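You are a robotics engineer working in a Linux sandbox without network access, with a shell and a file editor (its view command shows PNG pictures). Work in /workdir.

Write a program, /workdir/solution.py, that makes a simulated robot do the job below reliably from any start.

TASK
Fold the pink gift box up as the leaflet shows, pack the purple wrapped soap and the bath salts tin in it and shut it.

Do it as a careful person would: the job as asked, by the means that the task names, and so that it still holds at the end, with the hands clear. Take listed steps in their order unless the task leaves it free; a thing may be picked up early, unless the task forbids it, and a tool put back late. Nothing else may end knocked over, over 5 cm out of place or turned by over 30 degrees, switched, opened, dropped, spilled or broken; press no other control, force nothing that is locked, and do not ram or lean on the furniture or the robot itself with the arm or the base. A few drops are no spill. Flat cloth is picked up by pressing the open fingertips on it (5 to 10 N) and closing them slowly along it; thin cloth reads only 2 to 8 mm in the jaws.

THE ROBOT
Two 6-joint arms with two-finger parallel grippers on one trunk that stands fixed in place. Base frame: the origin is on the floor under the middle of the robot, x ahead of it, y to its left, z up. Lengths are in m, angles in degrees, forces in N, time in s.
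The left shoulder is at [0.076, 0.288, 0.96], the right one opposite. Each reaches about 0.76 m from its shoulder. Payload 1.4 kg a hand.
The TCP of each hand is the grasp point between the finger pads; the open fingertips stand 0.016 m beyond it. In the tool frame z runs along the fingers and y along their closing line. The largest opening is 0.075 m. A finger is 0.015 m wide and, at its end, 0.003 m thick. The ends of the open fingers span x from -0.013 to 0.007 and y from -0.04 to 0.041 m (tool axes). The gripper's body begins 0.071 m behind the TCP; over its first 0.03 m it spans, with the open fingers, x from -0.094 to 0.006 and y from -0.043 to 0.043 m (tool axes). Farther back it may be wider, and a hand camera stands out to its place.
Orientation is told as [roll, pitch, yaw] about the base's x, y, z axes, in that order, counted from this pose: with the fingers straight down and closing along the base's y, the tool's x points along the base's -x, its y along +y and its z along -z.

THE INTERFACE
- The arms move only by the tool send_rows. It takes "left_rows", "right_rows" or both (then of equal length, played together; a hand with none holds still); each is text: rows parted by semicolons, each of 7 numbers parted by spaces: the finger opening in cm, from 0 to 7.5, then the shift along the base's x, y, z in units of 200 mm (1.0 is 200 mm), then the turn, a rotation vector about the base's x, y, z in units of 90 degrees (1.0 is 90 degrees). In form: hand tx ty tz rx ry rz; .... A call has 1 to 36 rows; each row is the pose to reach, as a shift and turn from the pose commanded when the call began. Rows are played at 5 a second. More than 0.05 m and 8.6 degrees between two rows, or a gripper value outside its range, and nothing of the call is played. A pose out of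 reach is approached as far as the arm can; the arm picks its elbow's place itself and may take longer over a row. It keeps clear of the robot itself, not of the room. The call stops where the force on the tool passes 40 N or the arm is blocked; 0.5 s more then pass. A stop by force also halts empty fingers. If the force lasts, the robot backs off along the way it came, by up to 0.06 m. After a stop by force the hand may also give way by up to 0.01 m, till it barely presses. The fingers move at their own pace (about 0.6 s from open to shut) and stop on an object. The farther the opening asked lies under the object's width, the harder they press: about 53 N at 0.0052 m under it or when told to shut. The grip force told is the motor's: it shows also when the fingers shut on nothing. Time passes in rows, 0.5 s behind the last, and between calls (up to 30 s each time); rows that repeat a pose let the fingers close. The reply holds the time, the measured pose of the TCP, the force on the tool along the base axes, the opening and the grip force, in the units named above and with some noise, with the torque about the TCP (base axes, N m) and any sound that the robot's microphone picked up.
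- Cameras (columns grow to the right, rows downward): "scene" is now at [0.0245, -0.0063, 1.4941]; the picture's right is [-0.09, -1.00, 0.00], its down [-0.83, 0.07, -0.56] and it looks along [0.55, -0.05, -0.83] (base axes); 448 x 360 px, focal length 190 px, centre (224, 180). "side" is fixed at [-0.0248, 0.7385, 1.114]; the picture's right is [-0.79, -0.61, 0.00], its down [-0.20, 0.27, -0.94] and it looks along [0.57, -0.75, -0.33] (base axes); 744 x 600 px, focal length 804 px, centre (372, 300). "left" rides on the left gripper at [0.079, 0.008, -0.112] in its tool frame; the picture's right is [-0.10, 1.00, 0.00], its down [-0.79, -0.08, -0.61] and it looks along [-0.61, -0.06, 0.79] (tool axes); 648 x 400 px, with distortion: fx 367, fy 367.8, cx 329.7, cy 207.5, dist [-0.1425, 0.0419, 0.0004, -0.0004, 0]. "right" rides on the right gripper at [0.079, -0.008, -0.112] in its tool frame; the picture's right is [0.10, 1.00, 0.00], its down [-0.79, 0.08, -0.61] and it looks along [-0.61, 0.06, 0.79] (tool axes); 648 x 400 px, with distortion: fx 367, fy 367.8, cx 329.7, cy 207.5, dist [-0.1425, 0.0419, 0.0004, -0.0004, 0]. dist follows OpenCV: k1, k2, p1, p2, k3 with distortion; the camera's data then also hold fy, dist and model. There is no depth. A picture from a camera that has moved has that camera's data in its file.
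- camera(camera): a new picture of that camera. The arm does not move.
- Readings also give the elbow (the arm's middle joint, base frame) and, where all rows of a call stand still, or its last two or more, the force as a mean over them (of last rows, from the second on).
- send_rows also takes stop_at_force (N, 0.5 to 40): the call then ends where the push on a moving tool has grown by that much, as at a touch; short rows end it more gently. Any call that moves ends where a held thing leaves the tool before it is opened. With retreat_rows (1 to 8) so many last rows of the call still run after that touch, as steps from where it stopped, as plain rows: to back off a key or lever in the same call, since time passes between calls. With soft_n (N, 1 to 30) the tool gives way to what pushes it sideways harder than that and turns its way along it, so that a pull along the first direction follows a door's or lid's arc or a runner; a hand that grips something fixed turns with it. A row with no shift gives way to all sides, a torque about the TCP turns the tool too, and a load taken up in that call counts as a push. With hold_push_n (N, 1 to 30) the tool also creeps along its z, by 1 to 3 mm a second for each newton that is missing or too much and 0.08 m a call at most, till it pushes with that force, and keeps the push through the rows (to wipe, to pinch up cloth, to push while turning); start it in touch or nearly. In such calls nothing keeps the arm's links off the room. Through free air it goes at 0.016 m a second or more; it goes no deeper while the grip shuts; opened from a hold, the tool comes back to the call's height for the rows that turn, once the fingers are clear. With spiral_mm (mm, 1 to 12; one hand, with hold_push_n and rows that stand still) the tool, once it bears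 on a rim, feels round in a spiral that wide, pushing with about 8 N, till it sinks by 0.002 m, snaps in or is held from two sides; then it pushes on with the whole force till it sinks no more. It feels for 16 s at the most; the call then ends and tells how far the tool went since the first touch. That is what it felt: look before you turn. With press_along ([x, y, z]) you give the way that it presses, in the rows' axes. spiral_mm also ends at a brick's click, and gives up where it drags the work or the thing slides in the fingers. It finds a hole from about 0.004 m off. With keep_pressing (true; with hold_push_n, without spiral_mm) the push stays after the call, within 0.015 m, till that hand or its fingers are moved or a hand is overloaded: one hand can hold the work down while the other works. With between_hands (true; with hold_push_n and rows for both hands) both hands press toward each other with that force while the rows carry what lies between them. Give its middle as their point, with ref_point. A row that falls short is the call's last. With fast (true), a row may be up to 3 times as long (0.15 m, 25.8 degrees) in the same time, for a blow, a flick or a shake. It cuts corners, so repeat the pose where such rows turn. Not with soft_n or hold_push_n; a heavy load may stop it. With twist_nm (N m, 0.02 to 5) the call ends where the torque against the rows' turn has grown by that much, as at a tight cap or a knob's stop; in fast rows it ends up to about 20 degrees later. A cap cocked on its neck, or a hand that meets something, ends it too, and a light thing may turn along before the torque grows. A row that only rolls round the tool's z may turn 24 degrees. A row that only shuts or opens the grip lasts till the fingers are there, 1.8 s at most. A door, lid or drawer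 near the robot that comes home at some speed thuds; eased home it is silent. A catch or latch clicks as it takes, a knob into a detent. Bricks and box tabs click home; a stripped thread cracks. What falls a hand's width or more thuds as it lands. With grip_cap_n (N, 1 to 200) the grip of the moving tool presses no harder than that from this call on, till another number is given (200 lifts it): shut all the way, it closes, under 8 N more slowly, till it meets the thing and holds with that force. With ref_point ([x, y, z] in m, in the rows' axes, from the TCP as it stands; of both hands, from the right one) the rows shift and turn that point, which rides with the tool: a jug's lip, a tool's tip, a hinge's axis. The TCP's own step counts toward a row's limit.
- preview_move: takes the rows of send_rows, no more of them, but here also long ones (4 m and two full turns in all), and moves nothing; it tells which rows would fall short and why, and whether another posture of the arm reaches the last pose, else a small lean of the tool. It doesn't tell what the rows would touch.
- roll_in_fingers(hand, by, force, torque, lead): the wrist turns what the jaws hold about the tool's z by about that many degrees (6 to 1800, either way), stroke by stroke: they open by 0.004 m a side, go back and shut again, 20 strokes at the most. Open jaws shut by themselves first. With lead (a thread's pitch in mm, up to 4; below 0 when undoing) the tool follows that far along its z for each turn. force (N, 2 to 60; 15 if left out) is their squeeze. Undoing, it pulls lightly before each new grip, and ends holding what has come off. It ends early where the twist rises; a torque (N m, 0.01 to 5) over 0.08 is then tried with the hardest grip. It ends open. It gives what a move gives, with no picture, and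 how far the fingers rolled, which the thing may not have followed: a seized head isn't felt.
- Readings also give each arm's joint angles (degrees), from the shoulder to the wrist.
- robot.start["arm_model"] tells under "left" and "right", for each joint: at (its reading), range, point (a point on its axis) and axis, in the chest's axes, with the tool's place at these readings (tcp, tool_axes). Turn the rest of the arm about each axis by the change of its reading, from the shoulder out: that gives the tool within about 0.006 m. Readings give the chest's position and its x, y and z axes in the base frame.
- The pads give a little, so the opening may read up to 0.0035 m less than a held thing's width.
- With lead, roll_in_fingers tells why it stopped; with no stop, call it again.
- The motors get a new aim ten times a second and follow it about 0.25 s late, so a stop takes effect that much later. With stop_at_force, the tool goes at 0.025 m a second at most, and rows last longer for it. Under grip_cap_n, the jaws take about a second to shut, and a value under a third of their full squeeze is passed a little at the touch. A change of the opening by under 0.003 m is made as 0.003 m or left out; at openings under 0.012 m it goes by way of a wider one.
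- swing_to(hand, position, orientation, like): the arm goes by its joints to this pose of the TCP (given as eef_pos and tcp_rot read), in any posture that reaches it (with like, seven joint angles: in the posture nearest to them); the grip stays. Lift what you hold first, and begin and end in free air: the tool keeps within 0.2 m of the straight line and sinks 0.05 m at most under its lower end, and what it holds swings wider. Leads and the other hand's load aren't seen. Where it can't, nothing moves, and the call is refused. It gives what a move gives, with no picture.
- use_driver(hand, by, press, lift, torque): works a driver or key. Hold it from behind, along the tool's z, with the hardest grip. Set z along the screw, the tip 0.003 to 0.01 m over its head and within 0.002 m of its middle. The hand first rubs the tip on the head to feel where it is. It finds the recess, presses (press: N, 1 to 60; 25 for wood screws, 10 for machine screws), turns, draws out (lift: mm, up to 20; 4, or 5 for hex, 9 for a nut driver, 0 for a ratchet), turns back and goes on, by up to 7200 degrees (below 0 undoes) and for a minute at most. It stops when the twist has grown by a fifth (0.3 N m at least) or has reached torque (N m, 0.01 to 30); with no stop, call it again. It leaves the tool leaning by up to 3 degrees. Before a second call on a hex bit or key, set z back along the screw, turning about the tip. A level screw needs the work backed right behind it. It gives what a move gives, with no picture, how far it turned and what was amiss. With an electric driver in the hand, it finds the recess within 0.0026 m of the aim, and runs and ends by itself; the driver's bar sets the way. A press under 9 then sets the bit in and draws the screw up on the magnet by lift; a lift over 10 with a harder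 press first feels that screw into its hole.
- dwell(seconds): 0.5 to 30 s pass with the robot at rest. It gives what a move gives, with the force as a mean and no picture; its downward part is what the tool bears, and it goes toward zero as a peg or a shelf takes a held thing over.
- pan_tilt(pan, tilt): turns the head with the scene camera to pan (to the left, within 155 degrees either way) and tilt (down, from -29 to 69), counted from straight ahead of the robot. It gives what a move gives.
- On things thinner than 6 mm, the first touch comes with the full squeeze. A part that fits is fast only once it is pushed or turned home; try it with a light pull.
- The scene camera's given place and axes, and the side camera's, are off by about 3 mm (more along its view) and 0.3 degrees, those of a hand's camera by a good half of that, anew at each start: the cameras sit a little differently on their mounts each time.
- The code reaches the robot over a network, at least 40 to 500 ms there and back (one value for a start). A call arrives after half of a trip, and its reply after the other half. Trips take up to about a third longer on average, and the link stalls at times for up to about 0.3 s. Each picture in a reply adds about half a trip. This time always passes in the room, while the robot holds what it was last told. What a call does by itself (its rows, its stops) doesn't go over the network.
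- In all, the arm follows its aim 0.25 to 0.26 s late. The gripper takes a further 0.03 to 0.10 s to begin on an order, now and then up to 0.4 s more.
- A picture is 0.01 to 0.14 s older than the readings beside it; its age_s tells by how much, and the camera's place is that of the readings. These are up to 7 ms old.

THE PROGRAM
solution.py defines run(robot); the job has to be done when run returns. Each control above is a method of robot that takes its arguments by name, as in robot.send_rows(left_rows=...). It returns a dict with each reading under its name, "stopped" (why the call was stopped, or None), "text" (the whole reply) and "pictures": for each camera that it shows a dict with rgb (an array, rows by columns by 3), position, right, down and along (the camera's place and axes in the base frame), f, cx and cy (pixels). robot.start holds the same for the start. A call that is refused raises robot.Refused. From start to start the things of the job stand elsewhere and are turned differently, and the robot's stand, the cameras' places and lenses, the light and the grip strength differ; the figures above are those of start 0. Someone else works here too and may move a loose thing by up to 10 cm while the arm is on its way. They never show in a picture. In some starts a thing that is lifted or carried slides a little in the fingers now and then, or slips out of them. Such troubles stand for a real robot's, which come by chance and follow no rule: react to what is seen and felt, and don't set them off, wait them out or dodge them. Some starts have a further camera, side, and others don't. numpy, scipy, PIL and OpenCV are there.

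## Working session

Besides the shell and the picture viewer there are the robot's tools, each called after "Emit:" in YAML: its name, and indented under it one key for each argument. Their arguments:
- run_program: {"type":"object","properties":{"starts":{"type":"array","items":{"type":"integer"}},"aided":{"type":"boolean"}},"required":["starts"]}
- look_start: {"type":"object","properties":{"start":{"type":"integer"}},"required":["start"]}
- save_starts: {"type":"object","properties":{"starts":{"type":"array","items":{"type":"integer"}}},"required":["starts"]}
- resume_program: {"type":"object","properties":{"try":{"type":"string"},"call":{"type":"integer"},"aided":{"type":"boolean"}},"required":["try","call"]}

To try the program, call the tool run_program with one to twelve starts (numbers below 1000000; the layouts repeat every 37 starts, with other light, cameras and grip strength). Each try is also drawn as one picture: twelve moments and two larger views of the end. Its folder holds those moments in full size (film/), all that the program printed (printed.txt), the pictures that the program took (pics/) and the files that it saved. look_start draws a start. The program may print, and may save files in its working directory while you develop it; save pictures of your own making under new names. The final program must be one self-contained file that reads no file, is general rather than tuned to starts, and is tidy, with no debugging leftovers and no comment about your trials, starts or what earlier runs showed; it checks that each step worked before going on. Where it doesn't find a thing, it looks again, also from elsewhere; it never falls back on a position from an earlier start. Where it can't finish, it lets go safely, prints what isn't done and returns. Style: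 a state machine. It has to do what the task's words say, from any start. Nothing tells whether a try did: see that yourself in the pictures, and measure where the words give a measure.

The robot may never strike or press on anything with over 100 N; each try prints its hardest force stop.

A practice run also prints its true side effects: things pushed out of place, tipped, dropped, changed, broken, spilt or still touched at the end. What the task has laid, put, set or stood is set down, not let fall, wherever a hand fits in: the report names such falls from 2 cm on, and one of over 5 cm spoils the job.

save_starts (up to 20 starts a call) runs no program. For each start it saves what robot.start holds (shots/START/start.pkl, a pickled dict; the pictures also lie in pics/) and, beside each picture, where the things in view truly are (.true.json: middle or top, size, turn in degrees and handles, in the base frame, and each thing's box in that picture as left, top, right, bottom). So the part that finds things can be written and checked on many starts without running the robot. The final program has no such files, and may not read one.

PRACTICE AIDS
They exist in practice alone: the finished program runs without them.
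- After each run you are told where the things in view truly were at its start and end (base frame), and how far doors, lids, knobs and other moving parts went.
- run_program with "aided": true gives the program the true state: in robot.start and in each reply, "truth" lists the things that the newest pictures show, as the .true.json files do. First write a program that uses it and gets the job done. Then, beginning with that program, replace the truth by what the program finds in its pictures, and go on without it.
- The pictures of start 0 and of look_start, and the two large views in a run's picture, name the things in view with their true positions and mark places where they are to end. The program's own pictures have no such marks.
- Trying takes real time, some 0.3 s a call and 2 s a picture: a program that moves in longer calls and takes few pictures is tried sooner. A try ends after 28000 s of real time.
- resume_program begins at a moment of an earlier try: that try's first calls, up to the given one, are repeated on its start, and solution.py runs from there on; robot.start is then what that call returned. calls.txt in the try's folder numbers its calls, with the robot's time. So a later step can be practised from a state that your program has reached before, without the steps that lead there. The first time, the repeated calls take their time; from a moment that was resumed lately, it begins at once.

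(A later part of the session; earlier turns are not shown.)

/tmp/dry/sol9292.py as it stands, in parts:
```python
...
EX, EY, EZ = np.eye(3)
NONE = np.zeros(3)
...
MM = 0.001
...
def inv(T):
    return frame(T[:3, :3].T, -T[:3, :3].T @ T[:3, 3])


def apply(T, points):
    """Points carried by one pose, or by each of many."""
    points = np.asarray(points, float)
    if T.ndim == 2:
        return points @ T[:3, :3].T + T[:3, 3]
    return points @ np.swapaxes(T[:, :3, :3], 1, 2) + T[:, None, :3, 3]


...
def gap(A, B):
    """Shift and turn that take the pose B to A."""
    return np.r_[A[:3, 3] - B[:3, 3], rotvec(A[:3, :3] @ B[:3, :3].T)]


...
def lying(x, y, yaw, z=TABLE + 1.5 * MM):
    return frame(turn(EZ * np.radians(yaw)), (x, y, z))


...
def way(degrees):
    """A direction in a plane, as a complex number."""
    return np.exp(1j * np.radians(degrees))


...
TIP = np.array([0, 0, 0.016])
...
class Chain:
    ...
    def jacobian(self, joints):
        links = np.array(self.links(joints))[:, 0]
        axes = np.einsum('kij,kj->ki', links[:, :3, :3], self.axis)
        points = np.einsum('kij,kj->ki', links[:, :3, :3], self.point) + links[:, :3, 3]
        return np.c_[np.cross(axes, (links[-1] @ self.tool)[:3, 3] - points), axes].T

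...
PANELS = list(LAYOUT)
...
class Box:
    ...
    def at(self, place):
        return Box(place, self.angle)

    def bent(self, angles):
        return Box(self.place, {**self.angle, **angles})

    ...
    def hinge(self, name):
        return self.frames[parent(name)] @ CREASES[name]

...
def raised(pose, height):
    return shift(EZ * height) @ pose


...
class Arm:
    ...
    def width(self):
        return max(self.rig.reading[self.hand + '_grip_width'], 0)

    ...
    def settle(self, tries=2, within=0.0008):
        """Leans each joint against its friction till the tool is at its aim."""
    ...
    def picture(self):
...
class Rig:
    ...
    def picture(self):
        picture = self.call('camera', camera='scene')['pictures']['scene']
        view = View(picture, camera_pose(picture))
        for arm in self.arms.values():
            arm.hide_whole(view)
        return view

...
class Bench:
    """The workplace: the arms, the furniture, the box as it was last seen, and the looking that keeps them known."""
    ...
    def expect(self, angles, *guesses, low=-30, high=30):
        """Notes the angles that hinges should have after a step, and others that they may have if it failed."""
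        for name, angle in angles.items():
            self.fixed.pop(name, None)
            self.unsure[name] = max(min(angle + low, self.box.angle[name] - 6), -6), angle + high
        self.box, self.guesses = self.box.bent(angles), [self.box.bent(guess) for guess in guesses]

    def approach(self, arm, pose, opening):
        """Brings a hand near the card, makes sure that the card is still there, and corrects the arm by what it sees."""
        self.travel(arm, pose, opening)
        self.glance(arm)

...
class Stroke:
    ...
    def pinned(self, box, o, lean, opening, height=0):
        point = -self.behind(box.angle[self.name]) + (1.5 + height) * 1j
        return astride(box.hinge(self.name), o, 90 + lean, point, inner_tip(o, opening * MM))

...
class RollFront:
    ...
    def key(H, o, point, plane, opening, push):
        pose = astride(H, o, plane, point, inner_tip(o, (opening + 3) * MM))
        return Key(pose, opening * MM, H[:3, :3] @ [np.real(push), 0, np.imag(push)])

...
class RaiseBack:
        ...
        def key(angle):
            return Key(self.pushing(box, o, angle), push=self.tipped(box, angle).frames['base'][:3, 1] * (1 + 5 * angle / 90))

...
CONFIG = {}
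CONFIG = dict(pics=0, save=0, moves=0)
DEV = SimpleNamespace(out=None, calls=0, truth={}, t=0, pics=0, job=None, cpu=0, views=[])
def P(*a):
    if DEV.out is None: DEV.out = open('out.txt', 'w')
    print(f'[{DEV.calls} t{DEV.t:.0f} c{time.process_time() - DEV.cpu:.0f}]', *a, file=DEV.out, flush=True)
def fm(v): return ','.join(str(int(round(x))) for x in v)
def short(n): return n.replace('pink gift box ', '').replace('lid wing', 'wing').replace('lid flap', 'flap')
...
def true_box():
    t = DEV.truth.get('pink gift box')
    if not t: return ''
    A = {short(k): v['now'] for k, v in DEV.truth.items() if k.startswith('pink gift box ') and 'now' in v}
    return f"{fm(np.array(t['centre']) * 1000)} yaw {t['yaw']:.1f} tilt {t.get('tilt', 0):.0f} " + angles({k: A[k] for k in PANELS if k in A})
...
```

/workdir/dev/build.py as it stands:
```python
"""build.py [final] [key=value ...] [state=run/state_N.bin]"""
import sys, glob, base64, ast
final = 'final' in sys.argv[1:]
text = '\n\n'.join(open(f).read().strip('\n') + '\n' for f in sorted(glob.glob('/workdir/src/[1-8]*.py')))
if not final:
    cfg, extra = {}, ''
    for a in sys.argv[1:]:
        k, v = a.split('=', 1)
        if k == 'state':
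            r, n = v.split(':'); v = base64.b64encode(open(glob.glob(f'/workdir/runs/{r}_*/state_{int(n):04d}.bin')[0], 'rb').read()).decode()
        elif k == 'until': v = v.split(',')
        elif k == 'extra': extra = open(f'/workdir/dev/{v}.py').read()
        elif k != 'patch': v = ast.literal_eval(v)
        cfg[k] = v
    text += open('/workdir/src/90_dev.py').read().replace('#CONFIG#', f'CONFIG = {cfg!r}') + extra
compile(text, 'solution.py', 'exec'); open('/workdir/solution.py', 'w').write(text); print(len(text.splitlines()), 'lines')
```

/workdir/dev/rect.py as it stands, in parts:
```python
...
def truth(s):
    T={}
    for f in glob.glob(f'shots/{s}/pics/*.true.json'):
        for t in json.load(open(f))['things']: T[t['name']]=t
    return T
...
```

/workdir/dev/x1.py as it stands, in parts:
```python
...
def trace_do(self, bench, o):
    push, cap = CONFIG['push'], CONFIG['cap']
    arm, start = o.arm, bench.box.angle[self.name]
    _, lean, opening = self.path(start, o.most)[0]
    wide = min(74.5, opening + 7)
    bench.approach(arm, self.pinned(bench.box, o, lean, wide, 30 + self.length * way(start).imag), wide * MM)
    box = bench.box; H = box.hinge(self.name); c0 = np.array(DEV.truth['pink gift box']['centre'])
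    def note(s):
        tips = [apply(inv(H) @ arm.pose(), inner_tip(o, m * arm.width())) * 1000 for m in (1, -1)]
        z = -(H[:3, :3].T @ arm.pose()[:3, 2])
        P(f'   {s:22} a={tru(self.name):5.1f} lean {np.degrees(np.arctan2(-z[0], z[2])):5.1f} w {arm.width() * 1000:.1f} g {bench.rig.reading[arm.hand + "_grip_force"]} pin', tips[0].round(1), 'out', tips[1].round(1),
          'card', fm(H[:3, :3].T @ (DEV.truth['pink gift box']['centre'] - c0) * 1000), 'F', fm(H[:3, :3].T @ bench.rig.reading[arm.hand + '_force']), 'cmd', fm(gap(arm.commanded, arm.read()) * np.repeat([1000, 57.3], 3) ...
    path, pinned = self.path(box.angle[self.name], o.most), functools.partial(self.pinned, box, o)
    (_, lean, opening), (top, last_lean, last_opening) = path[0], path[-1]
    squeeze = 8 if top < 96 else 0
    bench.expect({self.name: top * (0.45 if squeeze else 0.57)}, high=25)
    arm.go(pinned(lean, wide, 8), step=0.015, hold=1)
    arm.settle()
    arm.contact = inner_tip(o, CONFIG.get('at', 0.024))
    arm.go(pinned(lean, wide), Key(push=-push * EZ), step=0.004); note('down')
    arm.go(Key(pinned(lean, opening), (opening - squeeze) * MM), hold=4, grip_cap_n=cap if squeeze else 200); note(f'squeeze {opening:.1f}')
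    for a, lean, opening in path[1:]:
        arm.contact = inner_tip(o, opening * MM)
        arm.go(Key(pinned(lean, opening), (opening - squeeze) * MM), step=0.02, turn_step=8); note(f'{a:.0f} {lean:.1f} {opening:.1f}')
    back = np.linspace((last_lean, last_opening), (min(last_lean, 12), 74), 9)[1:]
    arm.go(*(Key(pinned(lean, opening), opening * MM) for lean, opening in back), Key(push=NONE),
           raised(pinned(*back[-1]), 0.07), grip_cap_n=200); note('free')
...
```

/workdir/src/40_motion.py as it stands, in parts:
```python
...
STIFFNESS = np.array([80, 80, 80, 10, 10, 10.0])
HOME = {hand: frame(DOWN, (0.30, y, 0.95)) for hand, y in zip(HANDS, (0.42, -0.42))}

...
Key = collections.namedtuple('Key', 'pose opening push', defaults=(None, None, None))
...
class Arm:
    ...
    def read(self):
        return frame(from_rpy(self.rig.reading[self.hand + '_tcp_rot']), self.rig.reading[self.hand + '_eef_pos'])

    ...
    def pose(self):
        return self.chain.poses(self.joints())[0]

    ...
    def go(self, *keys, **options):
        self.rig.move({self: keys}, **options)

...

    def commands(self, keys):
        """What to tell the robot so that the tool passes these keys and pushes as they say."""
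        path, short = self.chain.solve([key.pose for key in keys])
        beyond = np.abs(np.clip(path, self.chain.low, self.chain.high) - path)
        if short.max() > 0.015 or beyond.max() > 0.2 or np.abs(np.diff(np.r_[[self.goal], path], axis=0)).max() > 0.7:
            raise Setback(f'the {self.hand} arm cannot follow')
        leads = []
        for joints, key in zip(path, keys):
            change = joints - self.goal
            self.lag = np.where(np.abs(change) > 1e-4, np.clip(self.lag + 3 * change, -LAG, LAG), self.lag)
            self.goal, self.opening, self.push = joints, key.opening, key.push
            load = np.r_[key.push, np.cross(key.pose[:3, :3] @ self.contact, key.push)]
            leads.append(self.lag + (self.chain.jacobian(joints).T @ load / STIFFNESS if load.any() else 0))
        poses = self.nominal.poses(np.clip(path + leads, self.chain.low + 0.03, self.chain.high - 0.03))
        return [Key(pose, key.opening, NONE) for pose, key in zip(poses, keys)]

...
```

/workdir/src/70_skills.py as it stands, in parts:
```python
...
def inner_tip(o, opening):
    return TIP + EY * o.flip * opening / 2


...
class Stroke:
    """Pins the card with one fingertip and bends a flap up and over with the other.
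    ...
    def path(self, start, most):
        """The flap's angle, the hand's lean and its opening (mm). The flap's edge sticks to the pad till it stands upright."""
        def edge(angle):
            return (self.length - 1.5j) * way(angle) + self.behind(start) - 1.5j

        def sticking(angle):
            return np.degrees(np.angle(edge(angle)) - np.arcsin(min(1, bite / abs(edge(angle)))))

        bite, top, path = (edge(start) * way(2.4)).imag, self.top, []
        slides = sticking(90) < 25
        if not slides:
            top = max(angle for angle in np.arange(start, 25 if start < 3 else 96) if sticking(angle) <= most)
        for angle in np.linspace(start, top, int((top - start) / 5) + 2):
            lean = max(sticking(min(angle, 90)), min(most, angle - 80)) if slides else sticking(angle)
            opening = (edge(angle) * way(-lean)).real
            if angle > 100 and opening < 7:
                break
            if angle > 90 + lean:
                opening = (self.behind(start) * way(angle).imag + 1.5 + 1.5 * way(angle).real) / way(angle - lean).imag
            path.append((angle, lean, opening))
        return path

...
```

Emit:
resume_program:
  try: "067_start2"
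  call: 28
  aided: true

```text
start 2: the program ran to its end; ended at 146 s after 53 calls; force stops 0; side effects: none; picture: runs/068_start2/film.png
truly, at the start (base frame, m): pink gift box middle [0.426, 0.262, 0.721], turned -176.0 degrees; purple wrapped soap middle [0.491, -0.143, 0.734], turned -78.0 degrees; pink gift box inside top [0.426, 0.261, 0.723], turned -176.0 degrees; bath salts tin middle [0.406, -0.155, 0.734], turned -82.0 degrees; pink gift box right back ear middle [0.326, 0.159, 0.721], turned to 0.0 degrees (shut 90.0, open 0.0); pink gift box right side middle [0.319, 0.256, 0.721], turned to -0.0 degrees (shut 90.0, open 0.0); pink gift box right lid wing middle [0.342, 0.064, 0.721], turned to 0.0 degrees (shut 90.0, open 0.0); pink gift box back wall middle [0.432, 0.165, 0.721], turned to -0.0 degrees (shut 90.0, open 0.0); pink gift box right front ear middle [0.313, 0.353, 0.721], turned to -0.0 degrees (shut 90.0, open 0.0); pink gift box lid middle [0.438, 0.073, 0.721], turned to 0.0 degrees (shut 90.0, open 0.0); pink gift box front wall middle [0.42, 0.359, 0.721], turned to -0.0 degrees (shut 90.0, open 0.0); pink gift box wall top middle [0.418, 0.388, 0.721], turned to -0.0 degrees (shut 90.0, open 0.0); pink gift box lid flap middle [0.444, -0.014, 0.721], turned to 0.0 degrees (shut 90.0, open 0.0); pink gift box left back ear middle [0.539, 0.173, 0.721], turned to 0.0 degrees (shut 90.0, open 0.0); pink gift box inner wall middle [0.416, 0.417, 0.721], turned to -0.0 degrees (shut 90.0, open 0.0); pink gift box left side middle [0.533, 0.269, 0.721], turned to -0.0 degrees (shut 90.0, open 0.0)
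truly, at the end (base frame, m): pink gift box middle [0.42, 0.262, 0.721], turned -175.0 degrees; purple wrapped soap middle [0.491, -0.143, 0.734], turned -78.0 degrees; pink gift box inside top [0.42, 0.26, 0.723], turned -175.0 degrees; bath salts tin middle [0.406, -0.155, 0.734], turned -82.0 degrees; pink gift box left side middle [0.526, 0.271, 0.725], turned to 8.1 degrees (shut 90.0, open 0.0); pink gift box left front ear middle [0.518, 0.368, 0.725], turned to 0.0 degrees (shut 90.0, open 0.0); pink gift box left back ear middle [0.534, 0.174, 0.725], turned to 0.0 degrees (shut 90.0, open 0.0); pink gift box front wall middle [0.412, 0.359, 0.722], turned to 0.1 degrees (shut 90.0, open 0.0); pink gift box back wall middle [0.428, 0.165, 0.721], turned to -0.0 degrees (shut 90.0, open 0.0); pink gift box wall top middle [0.41, 0.388, 0.722], turned to 0.0 degrees (shut 90.0, open 0.0); pink gift box inner wall middle [0.407, 0.416, 0.722], turned to 0.0 degrees (shut 90.0, open 0.0); pink gift box right side middle [0.313, 0.253, 0.722], turned to 0.0 degrees (shut 90.0, open 0.0); pink gift box right front ear middle [0.305, 0.351, 0.722], turned to 0.0 degrees (shut 90.0, open 0.0); pink gift box left lid wing middle [0.531, 0.078, 0.722], turned to 0.0 degrees (shut 90.0, open 0.0); pink gift box right back ear middle [0.321, 0.157, 0.722], turned to 0.0 degrees (shut 90.0, open 0.0); pink gift box lid middle [0.435, 0.073, 0.722], turned to 0.0 degrees (shut 90.0, open 0.0)
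truly, parts that move: pink gift box right back ear turns from 90 (shut) to 0 (open) degrees: 0 at the start, 0 to 0 on the way, 0 at the end; pink gift box right side turns from 90 (shut) to 0 (open) degrees: -0 at the start, -0 to -0 on the way, 0 at the end; pink gift box right lid wing turns from 90 (shut) to 0 (open) degrees: 0 at the start, 0 to 0 on the way, 0 at the end; pink gift box back wall turns from 90 (shut) to 0 (open) degrees: -0 at the start, -0 to -0 on the way, -0 at the end; pink gift box right front ear turns from 90 (shut) to 0 (open) degrees: -0 at the start, -0 to -0 on the way, 0 at the end; pink gift box lid turns from 90 (shut) to 0 (open) degrees: 0 at the start, 0 to 0 on the way, 0 at the end; pink gift box front wall turns from 90 (shut) to 0 (open) degrees: -0 at the start, -0 to 0.1 on the way, 0.1 at the end; pink gift box wall top turns from 90 (shut) to 0 (open) degrees: -0 at the start, -0 to -0 on the way, 0 at the end
Setback: stopped in row 1 (left hand): the arm was blocked (hand on something outside)
Setback: stopped in row 1 (left hand): the arm was blocked (hand on something outside)
```

```bash
cd /workdir; cut -c1-210 runs/$(ls runs | tail -1)/out.txt
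```

```text
[28 t0 c0] == WORK fold the left side left flip=1 tilt=0 y=0 most=35 cost=0.00
[30 t78 c0]   glance n 61/92 share 0.66 score 4857 missed [] view [-0.2 -0.6  0.4 -0.2  0.2  0. ] box 0,0
[34 t84 c0]    down                   a=  0.0 lean  -2.2 w 74.5 g 0.1 pin [-15.5   1.3  -2.2] out [59.   0.9 -5. ] card 0,0,0 F 1,0,19 cmd -36,10,-59,4,7,0
[35 t86 c0]    squeeze 67.6           a=  0.2 lean  -1.7 w 65.0 g 15.1 pin [-14.3   1.4  -1.8] out [50.7  1.1 -3.7] card 1,1,0 F 3,-1,16 cmd -31,10,-49,4,6,0
[36 t86 c0]    5 1.2 67.5             a=  4.5 lean   1.6 w 65.0 g 14.3 pin [-14.2   0.3  -1.7] out [50.7 -0.2  0.1] card 1,1,0 F 4,-1,17 cmd -28,11,-47,4,5,0
[37 t87 c0]    10 4.9 67.3            a=  9.4 lean   5.3 w 64.8 g 12.5 pin [-14.3   0.2  -1.3] out [50.2 -0.3  4.7] card 1,1,0 F 5,0,15 cmd -36,11,-47,5,7,0
[38 t88 c0]    14 8.5 67.0            a= 14.0 lean   8.7 w 64.3 g 11.1 pin [-14.7  -0.5  -1.3] out [48.9 -1.   8.5] card 1,1,0 F 3,0,16 cmd -44,11,-46,5,8,0
[39 t89 c0]    19 12.2 66.6           a= 18.6 lean  12.2 w 64.0 g 9.5 pin [-15.2  -0.5  -1.1] out [47.4 -1.1 12.5] card 1,1,0 F 3,0,16 cmd -52,11,-47,5,10,0
[40 t90 c0]    24 15.9 66.2           a=  4.7 lean  16.1 w 59.2 g 0.0 pin [-13.9   1.1  -1.3] out [43.   0.6 15. ] card 0,1,0 F 1,-1,15 cmd -60,9,-47,4,12,-1
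[41 t95 c0]    free                   a=  4.7 lean  11.8 w 73.2 g 0.1 pin [-15.8  -1.3  71.7] out [55.8 -1.5 86.7] card 0,1,1 F -1,0,-1 cmd 3,0,8,0,-1,0
[42 t95 c0] TRUE 426,263,722 yaw -176.0 tilt 0 ls=5
[42 t95 c1] == WORK fold the left side left flip=1 tilt=0 y=0 most=42 cost=0.05
[44 t98 c1]   glance n 60/94 share 0.64 score 4796 missed [] view [-0.1 -0.7  0.1 -0.2 -0.   0.1] box 0,0
[48 t104 c1]    down                   a=  4.7 lean  -2.2 w 73.0 g 0.0 pin [-15.4   1.5  -2.2] out [57.5  1.2 -5.1] card 0,0,0 F -4,-1,19 cmd -35,11,-59,4,7,0
[49 t106 c1]    squeeze 67.5           a=  5.7 lean  -1.5 w 63.0 g 7.5 pin [-12.1   1.   -2. ] out [50.9  0.8 -3.7] card 0,0,-1 F 4,0,16 cmd -32,11,-49,4,6,0
[50 t107 c1]    9 1.2 67.3             a= 10.1 lean   2.1 w 61.0 g 11.8 pin [-10.5   0.3  -2.1] out [50.5 -0.1  0.1] card 0,0,-1 F 2,0,14 cmd -29,12,-46,4,5,0
[51 t108 c1]    14 4.8 67.0            a= 14.7 lean   5.8 w 60.5 g 10.9 pin [-10.5  -0.3  -1.8] out [49.7 -0.8  4.3] card 0,0,-1 F 3,1,16 cmd -37,12,-46,4,7,0
[52 t109 c1]    19 8.4 66.7            a= 19.0 lean   9.2 w 60.2 g 8.5 pin [-10.6  -0.2  -1.6] out [48.9 -0.7  8. ] card 0,0,-1 F 4,1,14 cmd -46,11,-46,4,9,0
[53 t110 c1]    24 12.0 66.2           a= 23.6 lean  12.7 w 60.0 g 7.0 pin [-11.5  -0.4  -1.6] out [47.  -1.  11.5] card 0,0,-1 F 3,0,14 cmd -54,11,-46,4,11,0
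[54 t110 c1]    28 15.6 65.7           a=  6.7 lean  16.0 w 56.5 g 0.0 pin [-10.7   0.5  -1.5] out [43.7  0.1 14.1] card -2,0,-1 F 3,0,14 cmd -62,9,-46,4,12,0
[55 t111 c1]    33 19.3 65.1           a=  6.7 lean  19.7 w 56.5 g 0.1 pin [-11.3   0.5  -1.7] out [41.9 -0.  17.3] card -2,0,-1 F 3,0,14 cmd -70,9,-48,4,14,-1
[56 t112 c1]    38 22.9 64.4           a=  6.7 lean  23.1 w 56.3 g 0.0 pin [-11.6   0.9  -1.8] out [40.2  0.6 20.3] card -2,0,-1 F 4,-1,13 cmd -78,8,-50,4,15,-1
[57 t113 c1]    43 26.6 63.7           a=  6.7 lean  27.0 w 56.3 g 0.0 pin [-13.3   0.5  -2.6] out [36.9  0.1 23. ] card -2,0,-1 F 5,0,11 cmd -84,8,-52,3,17,-1
[58 t114 c1]   stopped: stopped in row 1 (left hand): the arm was blocked (hand on something outside); the command
[58 t114 c1] PRINT Setback: stopped in row 1 (left hand): the arm was blocked (hand on something outside)
[61 t118 c1] TRUE 423,262,722 yaw -176.0 tilt 0 ls=7
[61 t118 c1] == WORK fold the left side left flip=1 tilt=0 y=0 most=42 cost=0.05
[64 t125 c1]   glance n 58/93 share 0.62 score 4869 missed [] view [-0.9 -0.9 -0.1 -0.2  0.2  0. ] box 0,1
[68 t131 c1]    down                   a=  6.7 lean  -2.4 w 74.5 g 0.0 pin [-17.6   2.8  -2.6] out [56.9  3.  -5.8] card 0,0,0 F -4,1,21 cmd -37,10,-60,4,7,0
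[69 t133 c1]    squeeze 67.5           a=  7.4 lean  -1.8 w 62.5 g 9.0 pin [-12.7   2.1  -2.2] out [49.8  2.3 -4.2] card 1,0,-1 F 3,-1,16 cmd -32,10,-48,4,6,0
[70 t134 c1]    12 1.2 67.3            a= 11.6 lean   1.6 w 62.2 g 7.5 pin [-12.3   1.2  -2. ] out [49.9  1.3 -0.3] card 1,0,-1 F 4,0,16 cmd -28,11,-46,4,5,0
[71 t135 c1]    16 4.8 66.9            a= 15.7 lean   5.4 w 59.0 g 5.2 pin [-10.6   0.9  -1.9] out [48.2  0.9  3.6] card 0,0,-1 F 3,0,14 cmd -37,11,-45,4,7,0
[72 t136 c1]    21 8.3 66.5            a= 19.7 lean   8.7 w 58.7 g 4.0 pin [-10.6   1.2  -1.7] out [47.5  1.2  7.1] card 0,0,-1 F 3,0,15 cmd -45,10,-45,4,8,0
[73 t137 c1]    26 11.9 66.1           a= 23.9 lean  12.3 w 58.5 g 2.7 pin [-11.4   0.8  -1.5] out [45.7  0.6 10.9] card 0,0,-1 F 5,0,14 cmd -53,10,-45,4,10,0
[74 t138 c1]    31 15.5 65.5           a= 26.0 lean  15.9 w 58.5 g 2.2 pin [-12.2   0.7  -1.5] out [44.1  0.7 14.5] card 0,0,-1 F 3,0,16 cmd -61,9,-46,4,12,-1
[75 t139 c1]    35 19.2 64.8           a= 27.7 lean  19.3 w 58.5 g 1.8 pin [-13.1   1.   -1.9] out [42.1  1.  17.4] card 0,0,-1 F 4,1,13 cmd -69,8,-47,4,14,-1
[76 t140 c1]    40 22.8 64.1           a=  8.1 lean  23.1 w 54.8 g 0.0 pin [-11.3   1.8  -1.8] out [39.1  1.8 19.7] card -3,0,-1 F 3,0,13 cmd -77,7,-49,3,16,-1
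[77 t140 c1]    45 26.5 63.3           a=  8.1 lean  26.6 w 54.5 g 0.0 pin [-12.6   1.9  -2.3] out [36.2  1.9 22.1] card -3,0,-1 F 3,0,13 cmd -83,6,-51,3,17,-1
[78 t142 c1]   stopped: stopped in row 1 (left hand): the arm was blocked (hand on something outside); the command
[78 t142 c1] PRINT Setback: stopped in row 1 (left hand): the arm was blocked (hand on something outside)
[81 t146 c1] TRUE 420,262,721 yaw -175.0 tilt 0 ls=8
[81 t146 c1] STOP
[81 t146 c1] END 420,262,721 yaw -175.0 tilt 0 ls=8 {'fold the left side': 3} setbacks 2
```

```bash
cd /workdir; python3 - <<'EOF'
p='src/40_motion.py'; s=open(p).read()
s=s.replace("""            load = np.r_[key.push, np.cross(key.pose[:3, :3] @ self.contact, key.push)]
            leads.append(self.lag + (self.chain.jacobian(joints).T @ load / STIFFNESS if load.any() else 0))
""","""            leads.append(self.lag + (self.lead(joints, key) if key.push.any() else 0))
""")
s=s.replace("""    def commands(self, keys):""","""    def lead(self, joints, key):
        \"\"\"By how much the joints must be sent on to push as a key says, or as hard as the robot lets them.\"\"\"
        J = self.chain.jacobian(joints)
        lead = J.T @ np.r_[key.push, np.cross(key.pose[:3, :3] @ self.contact, key.push)] / STIFFNESS
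        return lead * min(1, MOST_LEAD / np.linalg.norm(J[:3] @ lead))

    def commands(self, keys):""")
s=s.replace("""HOME = {""","""MOST_LEAD = 0.08
HOME = {""")
open(p,'w').write(s)
p='dev/x1.py'; s=open(p).read()
s=s.replace("""    arm.go(pinned(lean, wide), Key(push=-push * EZ), step=0.004); note('down')
    arm.go(Key(pinned(lean, opening), (opening - squeeze) * MM), hold=4, grip_cap_n=cap if squeeze else 200); note(f'squeeze {opening:.1f}')
""","""    arm.go(pinned(lean, wide), Key(push=-CONFIG['light'] * EZ), step=0.004); note('down')
    arm.go(Key(pinned(lean, opening), (opening - 2) * MM), hold=2, grip_cap_n=cap if squeeze else 200); note('near')
    arm.go(Key(push=-push * EZ)); note('pin')
    squeeze *= 2.5
    arm.go(Key(pinned(lean, opening), (opening - squeeze) * MM), hold=4); note(f'squeeze {opening:.1f}')
""")
open(p,'w').write(s)
EOF
python3 dev/build.py state=067:28 extra=x1 push=18 cap=7 light=6 time=75 moves=0 pics=0 save=0
```

```text
2310 lines
```

Emit:
resume_program:
  try: "067_start2"
  call: 28
  aided: true

```text
start 2: the program ran to its end; ended at 158 s after 50 calls; force stops 0; side effects: none; picture: runs/069_start2/film.png
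truly, at the start (base frame, m): pink gift box middle [0.426, 0.262, 0.721], turned -176.0 degrees; purple wrapped soap middle [0.491, -0.143, 0.734], turned -78.0 degrees; pink gift box inside top [0.426, 0.261, 0.723], turned -176.0 degrees; bath salts tin middle [0.406, -0.155, 0.734], turned -82.0 degrees; pink gift box right back ear middle [0.326, 0.159, 0.721], turned to 0.0 degrees (shut 90.0, open 0.0); pink gift box right side middle [0.319, 0.256, 0.721], turned to -0.0 degrees (shut 90.0, open 0.0); pink gift box right lid wing middle [0.342, 0.064, 0.721], turned to 0.0 degrees (shut 90.0, open 0.0); pink gift box back wall middle [0.432, 0.165, 0.721], turned to -0.0 degrees (shut 90.0, open 0.0); pink gift box right front ear middle [0.313, 0.353, 0.721], turned to -0.0 degrees (shut 90.0, open 0.0); pink gift box lid middle [0.438, 0.073, 0.721], turned to 0.0 degrees (shut 90.0, open 0.0); pink gift box front wall middle [0.42, 0.359, 0.721], turned to -0.0 degrees (shut 90.0, open 0.0); pink gift box wall top middle [0.418, 0.388, 0.721], turned to -0.0 degrees (shut 90.0, open 0.0); pink gift box lid flap middle [0.444, -0.014, 0.721], turned to 0.0 degrees (shut 90.0, open 0.0); pink gift box left back ear middle [0.539, 0.173, 0.721], turned to 0.0 degrees (shut 90.0, open 0.0); pink gift box inner wall middle [0.416, 0.417, 0.721], turned to -0.0 degrees (shut 90.0, open 0.0); pink gift box left side middle [0.533, 0.269, 0.721], turned to -0.0 degrees (shut 90.0, open 0.0)
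truly, at the end (base frame, m): pink gift box middle [0.43, 0.263, 0.722], turned -177.0 degrees; purple wrapped soap middle [0.491, -0.143, 0.734], turned -78.0 degrees; pink gift box inside top [0.43, 0.262, 0.723], turned -177.0 degrees; bath salts tin middle [0.406, -0.155, 0.734], turned -82.0 degrees; pink gift box left side middle [0.537, 0.27, 0.722], turned to 0.0 degrees (shut 90.0, open 0.0); pink gift box left front ear middle [0.531, 0.367, 0.722], turned to 0.1 degrees (shut 90.0, open 0.0); pink gift box left back ear middle [0.542, 0.173, 0.722], turned to 0.0 degrees (shut 90.0, open 0.0); pink gift box front wall middle [0.424, 0.36, 0.722], turned to 0.0 degrees (shut 90.0, open 0.0); pink gift box back wall middle [0.435, 0.166, 0.722], turned to -0.0 degrees (shut 90.0, open 0.0); pink gift box wall top middle [0.422, 0.389, 0.722], turned to -0.0 degrees (shut 90.0, open 0.0); pink gift box inner wall middle [0.421, 0.418, 0.722], turned to -0.0 degrees (shut 90.0, open 0.0); pink gift box left lid wing middle [0.537, 0.077, 0.722], turned to 0.0 degrees (shut 90.0, open 0.0); pink gift box right side middle [0.323, 0.257, 0.722], turned to 0.0 degrees (shut 90.0, open 0.0); gift box leaflet middle [0.714, 0.143, 0.853], turned -96.0 degrees; pink gift box lid middle [0.441, 0.074, 0.722], turned to -0.0 degrees (shut 90.0, open 0.0); pink gift box right front ear middle [0.317, 0.354, 0.722], turned to 0.0 degrees (shut 90.0, open 0.0)
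truly, parts that move: pink gift box right back ear turns from 90 (shut) to 0 (open) degrees: 0 at the start, 0 to 0 on the way, 0 at the end; pink gift box right side turns from 90 (shut) to 0 (open) degrees: -0 at the start, -0 to -0 on the way, 0 at the end; pink gift box right lid wing turns from 90 (shut) to 0 (open) degrees: 0 at the start, 0 to 0 on the way, 0 at the end; pink gift box back wall turns from 90 (shut) to 0 (open) degrees: -0 at the start, -0 to -0 on the way, -0 at the end; pink gift box right front ear turns from 90 (shut) to 0 (open) degrees: -0 at the start, -0 to -0 on the way, 0 at the end; pink gift box lid turns from 90 (shut) to 0 (open) degrees: 0 at the start, 0 to 0 on the way, -0 at the end; pink gift box front wall turns from 90 (shut) to 0 (open) degrees: -0 at the start, -0 to 0.1 on the way, 0 at the end; pink gift box wall top turns from 90 (shut) to 0 (open) degrees: -0 at the start, -0 to -0 on the way, -0 at the end
```

```bash
cd /workdir; cut -c1-210 runs/$(ls runs | tail -1)/out.txt
```

```text
[28 t0 c0] == WORK fold the left side left flip=1 tilt=0 y=0 most=35 cost=0.00
[30 t78 c0]   glance n 57/92 share 0.62 score 4848 missed [] view [-0.2 -0.4  0.1 -0.1  0.1  0.1] box 0,0
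[34 t83 c0]    down                   a= -0.0 lean  -2.1 w 74.5 g 0.0 pin [-16.2  -0.1  -0.9] out [58.3 -0.2 -3.6] card 0,0,0 F -1,0,6 cmd -12,3,-24,1,3,0
[35 t84 c0]    near                   a=  0.0 lean  -1.6 w 65.5 g 0.0 pin [-13.4  -0.3  -0.9] out [52.1 -0.2 -2.7] card 1,0,0 F 4,1,4 cmd -9,3,-13,1,2,0
[36 t86 c0]    pin                    a=  0.0 lean  -1.7 w 65.5 g 0.1 pin [-14.3   1.3  -2.1] out [51.2  1.5 -4. ] card 1,0,0 F 1,1,15 cmd -31,10,-49,4,6,0
[37 t93 c0]    squeeze 67.6           a=  0.2 lean  -1.7 w 63.8 g 7.8 pin [-13.    1.3  -2.1] out [50.7  1.5 -4. ] card 1,0,0 F 1,-1,16 cmd -32,10,-49,4,6,0
[38 t94 c0]    5 1.2 67.5             a=  4.3 lean   1.7 w 63.5 g 6.5 pin [-12.5   0.7  -1.8] out [51.   0.8  0.1] card 1,0,0 F 4,0,16 cmd -28,11,-47,4,5,0
[39 t94 c0]    10 4.9 67.3            a=  8.8 lean   5.1 w 63.5 g 5.3 pin [-13.1   1.3  -1.5] out [50.2  1.4  4.2] card 1,0,0 F 4,-1,15 cmd -36,10,-46,4,7,0
[40 t95 c0]    14 8.5 67.0            a=  0.1 lean   8.8 w 62.2 g 0.0 pin [-13.3   0.7  -1.3] out [48.1  0.8  8.2] card 1,0,0 F 2,0,16 cmd -44,10,-46,4,8,-1
[41 t96 c0]    19 12.2 66.6           a=  0.1 lean  11.3 w 45.7 g 0.0 pin [-11.8   1.2  -1.6] out [33.   1.1  7.4] card 2,1,0 F -1,0,16 cmd -47,10,-45,4,9,0
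[42 t97 c0]    24 15.9 66.2           a=  0.1 lean  14.8 w 45.7 g 0.1 pin [-11.9   1.   -1.3] out [32.3  0.9 10.4] card 2,1,0 F 2,1,15 cmd -50,8,-41,4,10,0
[43 t102 c0]    free                   a=  0.1 lean  12.0 w 73.7 g 0.0 pin [-16.1  -0.5  71.3] out [56.  -0.  86.7] card 2,1,1 F 0,0,-1 cmd 3,-1,8,0,-1,0
[44 t102 c0] TRUE 428,263,722 yaw -177.0 tilt 0 
[44 t102 c1] == WORK fold the left side left flip=1 tilt=0 y=0 most=35 cost=0.00
[46 t105 c1]   glance n 63/94 share 0.67 score 4872 missed [] view [-0.5 -0.3  0.3 -0.1  0.2 -0. ] box 0,0
[50 t110 c1]    down                   a=  0.1 lean  -2.1 w 73.7 g 0.1 pin [-14.2   1.2  -1.1] out [59.4  1.2 -3.8] card 0,0,-1 F -1,1,7 cmd -12,2,-24,1,3,0
[51 t111 c1]    near                   a=  0.3 lean  -1.6 w 64.8 g 1.1 pin [-12.4   1.   -0.8] out [52.4  1.  -2.6] card 1,0,-1 F 2,1,5 cmd -10,2,-14,1,2,0
[52 t113 c1]    pin                    a=  0.4 lean  -1.6 w 64.8 g 1.4 pin [-13.1   2.2  -1.8] out [51.7  2.2 -3.6] card 1,0,-1 F 4,0,16 cmd -32,9,-50,4,6,0
[53 t119 c1]    squeeze 67.6           a=  0.5 lean  -1.5 w 61.7 g 5.3 pin [-10.8   2.1  -1.7] out [50.8  2.2 -3.3] card 1,0,-1 F 3,0,16 cmd -33,9,-50,4,6,0
[54 t120 c1]    4 0.8 67.5             a=  4.3 lean   1.6 w 61.5 g 5.1 pin [-10.5   1.9  -1.3] out [51.   1.9  0.4] card 1,0,-1 F 4,0,16 cmd -28,10,-48,4,5,0
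[55 t121 c1]    8 3.9 67.3             a=  7.9 lean   4.5 w 61.5 g 3.9 pin [-10.7   2.   -1.3] out [50.6  1.9  3.6] card 1,0,-1 F 4,1,16 cmd -35,10,-47,4,6,0
[56 t123 c1]    12 7.1 67.1            a=  0.0 lean   7.3 w 47.5 g 0.0 pin [-7.8  2.6 -1.4] out [39.3  2.6  4.7] card 1,0,-1 F 2,1,16 cmd -39,9,-46,4,8,0
[57 t124 c1]    16 10.3 66.9           a=  0.0 lean  10.1 w 47.5 g 0.0 pin [-8.   2.4 -1.3] out [38.7  2.3  7.1] card 1,0,-1 F 4,1,14 cmd -46,9,-45,4,9,-1
[58 t124 c1]    20 13.5 66.5           a=  0.0 lean  13.3 w 47.5 g 0.1 pin [-8.5  2.8 -1.1] out [37.7  2.8  9.8] card 1,0,-1 F 3,0,13 cmd -52,8,-44,3,10,-1
[59 t125 c1]    24 16.7 66.1           a=  0.0 lean  16.6 w 47.5 g 0.1 pin [-8.9  2.8 -1. ] out [36.6  2.8 12.6] card 1,0,-1 F 2,1,13 cmd -54,6,-42,3,11,-1
[60 t130 c1]    free                   a=  0.0 lean  11.6 w 73.0 g 0.1 pin [-18.    0.1  72.5] out [53.5  0.5 87.2] card 1,0,0 F -1,0,-1 cmd 5,-1,8,0,-1,0
[61 t130 c1] TRUE 429,263,722 yaw -177.0 tilt 0 
[61 t130 c1] == WORK fold the left side left flip=1 tilt=0 y=0 most=35 cost=0.00
[63 t133 c1]   glance n 57/92 share 0.62 score 4863 missed [] view [-0.3 -0.6  0.2 -0.2  0.1 -0.1] box 0,0
[67 t138 c1]    down                   a=  0.0 lean  -2.1 w 73.0 g 0.1 pin [-14.3   1.8  -1.1] out [58.6  1.9 -3.8] card 0,0,0 F -1,-1,7 cmd -14,4,-25,1,3,0
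[68 t139 c1]    near                   a=  0.0 lean  -1.5 w 67.0 g 0.0 pin [-12.2   1.2  -0.8] out [54.8  1.2 -2.6] card 0,0,-1 F 4,0,4 cmd -12,5,-14,1,2,0
[69 t141 c1]    pin                    a=  0.0 lean  -1.3 w 67.0 g 0.1 pin [-12.6   1.9  -1.8] out [54.4  1.9 -3.3] card 0,0,-1 F 4,0,15 cmd -34,12,-50,4,7,0
[70 t148 c1]    squeeze 67.6           a=  0.2 lean  -1.5 w 62.0 g 6.1 pin [-10.9   2.   -2.2] out [51.1  1.9 -3.8] card 0,0,-1 F 3,-1,16 cmd -33,12,-50,4,7,0
[71 t148 c1]    4 0.8 67.5             a=  3.8 lean   1.5 w 62.0 g 5.2 pin [-10.6   1.6  -1.8] out [51.4  1.5 -0.2] card 0,0,-1 F 3,-1,16 cmd -28,13,-48,4,5,0
[72 t149 c1]    8 3.9 67.3             a=  7.6 lean   4.5 w 61.7 g 4.5 pin [-10.7   1.5  -1.6] out [50.8  1.4  3.2] card 0,0,-1 F 3,0,16 cmd -36,12,-47,4,7,-1
[73 t151 c1]    12 7.1 67.1            a=  0.0 lean   7.0 w 45.5 g 0.0 pin [-8.   1.4 -1.6] out [37.1  1.1  3.9] card 2,0,-1 F 1,0,16 cmd -38,11,-45,4,7,-1
[74 t152 c1]    17 10.3 66.8           a=  0.0 lean   9.7 w 45.5 g 0.1 pin [-8.2  1.5 -1.4] out [36.6  1.2  6.3] card 2,0,-1 F 2,0,17 cmd -46,10,-45,4,9,-1
[75 t153 c1]    21 13.5 66.5           a=  0.0 lean  13.3 w 45.5 g 0.1 pin [-8.7  1.3 -1.5] out [35.6  0.9  8.9] card 2,0,-1 F 2,0,14 cmd -51,9,-44,4,10,-1
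[76 t154 c1]    25 16.7 66.1           a=  0.0 lean  16.3 w 45.5 g 0.0 pin [-8.8  1.3 -1.3] out [34.9  1.  11.5] card 2,0,-1 F 3,0,13 cmd -54,8,-41,4,11,-1
[77 t158 c1]    free                   a=  0.0 lean  11.9 w 72.5 g 0.0 pin [-18.1   0.1  70.6] out [52.8  0.1 85.6] card 1,0,0 F 1,0,-1 cmd 5,-1,9,0,-1,0
[78 t158 c1] TRUE 430,263,722 yaw -177.0 tilt 0 
[78 t158 c1] STOP
[78 t158 c1] END 430,263,722 yaw -177.0 tilt 0  {'fold the left side': 3} setbacks 0
```

```bash
cd /workdir; cat > dev/x2.py <<'EOF'

def tru(name): return next(v['now'] for k, v in DEV.truth.items() if short(k) == name)
def trace_do(self, bench, o):
    push, cap = CONFIG['push'], CONFIG['cap']
    arm, start = o.arm, bench.box.angle[self.name]
    _, lean, opening = self.path(start, o.most)[0]
    wide = min(74.5, opening + 7)
    bench.approach(arm, self.pinned(bench.box, o, lean, wide, 30 + self.length * way(start).imag), wide * MM)
    box = bench.box; H = box.hinge(self.name); c0 = np.array(DEV.truth['pink gift box']['centre'])
    def note(s):
        tips = [apply(inv(H) @ arm.pose(), inner_tip(o, m * arm.width())) * 1000 for m in (1, -1)]
        z = -(H[:3, :3].T @ arm.pose()[:3, 2]); a = tru(self.name)
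        P(f'   {s:16} a={a:5.1f} lean {np.degrees(np.arctan2(-z[0], z[2])):5.1f} w {arm.width() * 1000:.1f} g {bench.rig.reading[arm.hand + "_grip_force"]} bite {self.length * way(a).imag + 3 - tips[1][2] + tips[0][2] - 3 + 0:.1f} pin', tips[0].round(1),
          'card', fm(H[:3, :3].T @ (DEV.truth['pink gift box']['centre'] - c0) * 1000), 'F', fm(H[:3, :3].T @ bench.rig.reading[arm.hand + '_force']), 'cmd', fm(gap(arm.commanded, arm.read())[:3] * 1000))
    path, pinned = self.path(box.angle[self.name], o.most), functools.partial(self.pinned, box, o)
    (_, lean, opening), (top, last_lean, last_opening) = path[0], path[-1]
    bench.expect({self.name: top * 0.45}, high=25)
    arm.go(pinned(lean, wide, 8), step=0.015, hold=1)
    arm.settle()
    arm.contact = TIP
    arm.go(pinned(lean, wide), Key(pinned(lean - 2, wide), push=-8 * EZ), step=0.004); note('down')
    arm.go(Key(pinned(lean - 2, opening), (opening - 2) * MM), hold=2, grip_cap_n=200); note('near')
    arm.go(Key(pinned(lean - 0.5, opening), push=-push * EZ)); note('pin')
    if cap < 100:
        arm.go(Key(opening=0.0), hold=2, grip_cap_n=cap); note(f'squeeze {opening:.1f}')
    else:
        aim = arm.width() / MM - 3.5; arm.go(Key(opening=aim * MM), hold=2); note(f'squeeze {opening:.1f}'); last = opening
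    for a, lean, opening in path[1:]:
        arm.contact = inner_tip(o, opening * MM)
        if cap > 100 and bench.rig.reading[arm.hand + "_grip_force"] < CONFIG['low']: aim -= 3.1
        arm.go(Key(pinned(lean, opening), 0.0 if cap < 100 else aim * MM), step=0.02, turn_step=8); note(f'{a:.0f} {lean:.1f} {opening:.1f}')
        if tru(self.name) < a - 18: break
    back = np.linspace((lean, opening), (min(lean, 12), 74), 9)[1:]
    arm.go(*(Key(pinned(lean, opening), opening * MM) for lean, opening in back), Key(push=NONE),
           raised(pinned(*back[-1]), 0.07), grip_cap_n=200); note('free')
Stroke.do = trace_do
def true_look(b):
    t = DEV.truth['pink gift box']; v = b.arms['left'].picture()
    b.box = b.box.bent({short(k): v['now'] for k, v in DEV.truth.items() if short(k) in PANELS and 'now' in v}).at(lying(*t['centre'][:2], t['yaw']))
    b.unsure, b.guesses = {}, []; P('TRUE', true_box())
Bench.look = true_look
EOF
sed -i 's/np.arange(start, 25 if start < 3 else 96)/np.arange(start, 96)/' src/70_skills.py
python3 dev/build.py state=067:28 extra=x2 push=18 cap=200 low=6 time=60 moves=0 pics=0 save=0
```

```text
2313 lines
```

Emit:
resume_program:
  try: "067_start2"
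  call: 28
  aided: true

```text
start 2: the program ran to its end; ended at 134 s after 41 calls; force stops 0; side effects: none; picture: runs/070_start2/film.png
truly, at the start (base frame, m): pink gift box middle [0.426, 0.262, 0.721], turned -176.0 degrees; purple wrapped soap middle [0.491, -0.143, 0.734], turned -78.0 degrees; pink gift box inside top [0.426, 0.261, 0.723], turned -176.0 degrees; bath salts tin middle [0.406, -0.155, 0.734], turned -82.0 degrees; pink gift box right back ear middle [0.326, 0.159, 0.721], turned to 0.0 degrees (shut 90.0, open 0.0); pink gift box right side middle [0.319, 0.256, 0.721], turned to -0.0 degrees (shut 90.0, open 0.0); pink gift box right lid wing middle [0.342, 0.064, 0.721], turned to 0.0 degrees (shut 90.0, open 0.0); pink gift box back wall middle [0.432, 0.165, 0.721], turned to -0.0 degrees (shut 90.0, open 0.0); pink gift box right front ear middle [0.313, 0.353, 0.721], turned to -0.0 degrees (shut 90.0, open 0.0); pink gift box lid middle [0.438, 0.073, 0.721], turned to 0.0 degrees (shut 90.0, open 0.0); pink gift box front wall middle [0.42, 0.359, 0.721], turned to -0.0 degrees (shut 90.0, open 0.0); pink gift box wall top middle [0.418, 0.388, 0.721], turned to -0.0 degrees (shut 90.0, open 0.0); pink gift box lid flap middle [0.444, -0.014, 0.721], turned to 0.0 degrees (shut 90.0, open 0.0); pink gift box left back ear middle [0.539, 0.173, 0.721], turned to 0.0 degrees (shut 90.0, open 0.0); pink gift box inner wall middle [0.416, 0.417, 0.721], turned to -0.0 degrees (shut 90.0, open 0.0); pink gift box left side middle [0.533, 0.269, 0.721], turned to -0.0 degrees (shut 90.0, open 0.0)
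truly, at the end (base frame, m): pink gift box middle [0.42, 0.262, 0.722], turned -175.0 degrees; purple wrapped soap middle [0.491, -0.143, 0.734], turned -78.0 degrees; pink gift box inside top [0.42, 0.26, 0.723], turned -175.0 degrees; bath salts tin middle [0.406, -0.155, 0.734], turned -82.0 degrees; pink gift box left side middle [0.527, 0.271, 0.722], turned to 0.3 degrees (shut 90.0, open 0.0); pink gift box left front ear middle [0.519, 0.368, 0.722], turned to 0.0 degrees (shut 90.0, open 0.0); pink gift box left back ear middle [0.534, 0.174, 0.722], turned to 0.0 degrees (shut 90.0, open 0.0); pink gift box front wall middle [0.412, 0.359, 0.722], turned to 0.1 degrees (shut 90.0, open 0.0); pink gift box back wall middle [0.428, 0.165, 0.722], turned to -0.0 degrees (shut 90.0, open 0.0); pink gift box wall top middle [0.41, 0.388, 0.722], turned to -0.0 degrees (shut 90.0, open 0.0); pink gift box inner wall middle [0.408, 0.416, 0.722], turned to -0.0 degrees (shut 90.0, open 0.0); pink gift box left lid wing middle [0.531, 0.078, 0.722], turned to 0.0 degrees (shut 90.0, open 0.0); pink gift box right side middle [0.313, 0.254, 0.722], turned to 0.0 degrees (shut 90.0, open 0.0); gift box leaflet middle [0.714, 0.143, 0.853], turned -96.0 degrees; pink gift box lid middle [0.435, 0.073, 0.721], turned to 0.0 degrees (shut 90.0, open 0.0); pink gift box right front ear middle [0.306, 0.351, 0.722], turned to 0.0 degrees (shut 90.0, open 0.0)
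truly, parts that move: pink gift box right back ear turns from 90 (shut) to 0 (open) degrees: 0 at the start, 0 to 0 on the way, 0 at the end; pink gift box right side turns from 90 (shut) to 0 (open) degrees: -0 at the start, -0 to -0 on the way, 0 at the end; pink gift box right lid wing turns from 90 (shut) to 0 (open) degrees: 0 at the start, 0 to 0 on the way, 0 at the end; pink gift box back wall turns from 90 (shut) to 0 (open) degrees: -0 at the start, -0 to -0 on the way, -0 at the end; pink gift box right front ear turns from 90 (shut) to 0 (open) degrees: -0 at the start, -0 to -0 on the way, 0 at the end; pink gift box lid turns from 90 (shut) to 0 (open) degrees: 0 at the start, 0 to 0 on the way, 0 at the end; pink gift box front wall turns from 90 (shut) to 0 (open) degrees: -0 at the start, -0 to 0.2 on the way, 0.1 at the end; pink gift box wall top turns from 90 (shut) to 0 (open) degrees: -0 at the start, -0 to -0 on the way, -0 at the end
```

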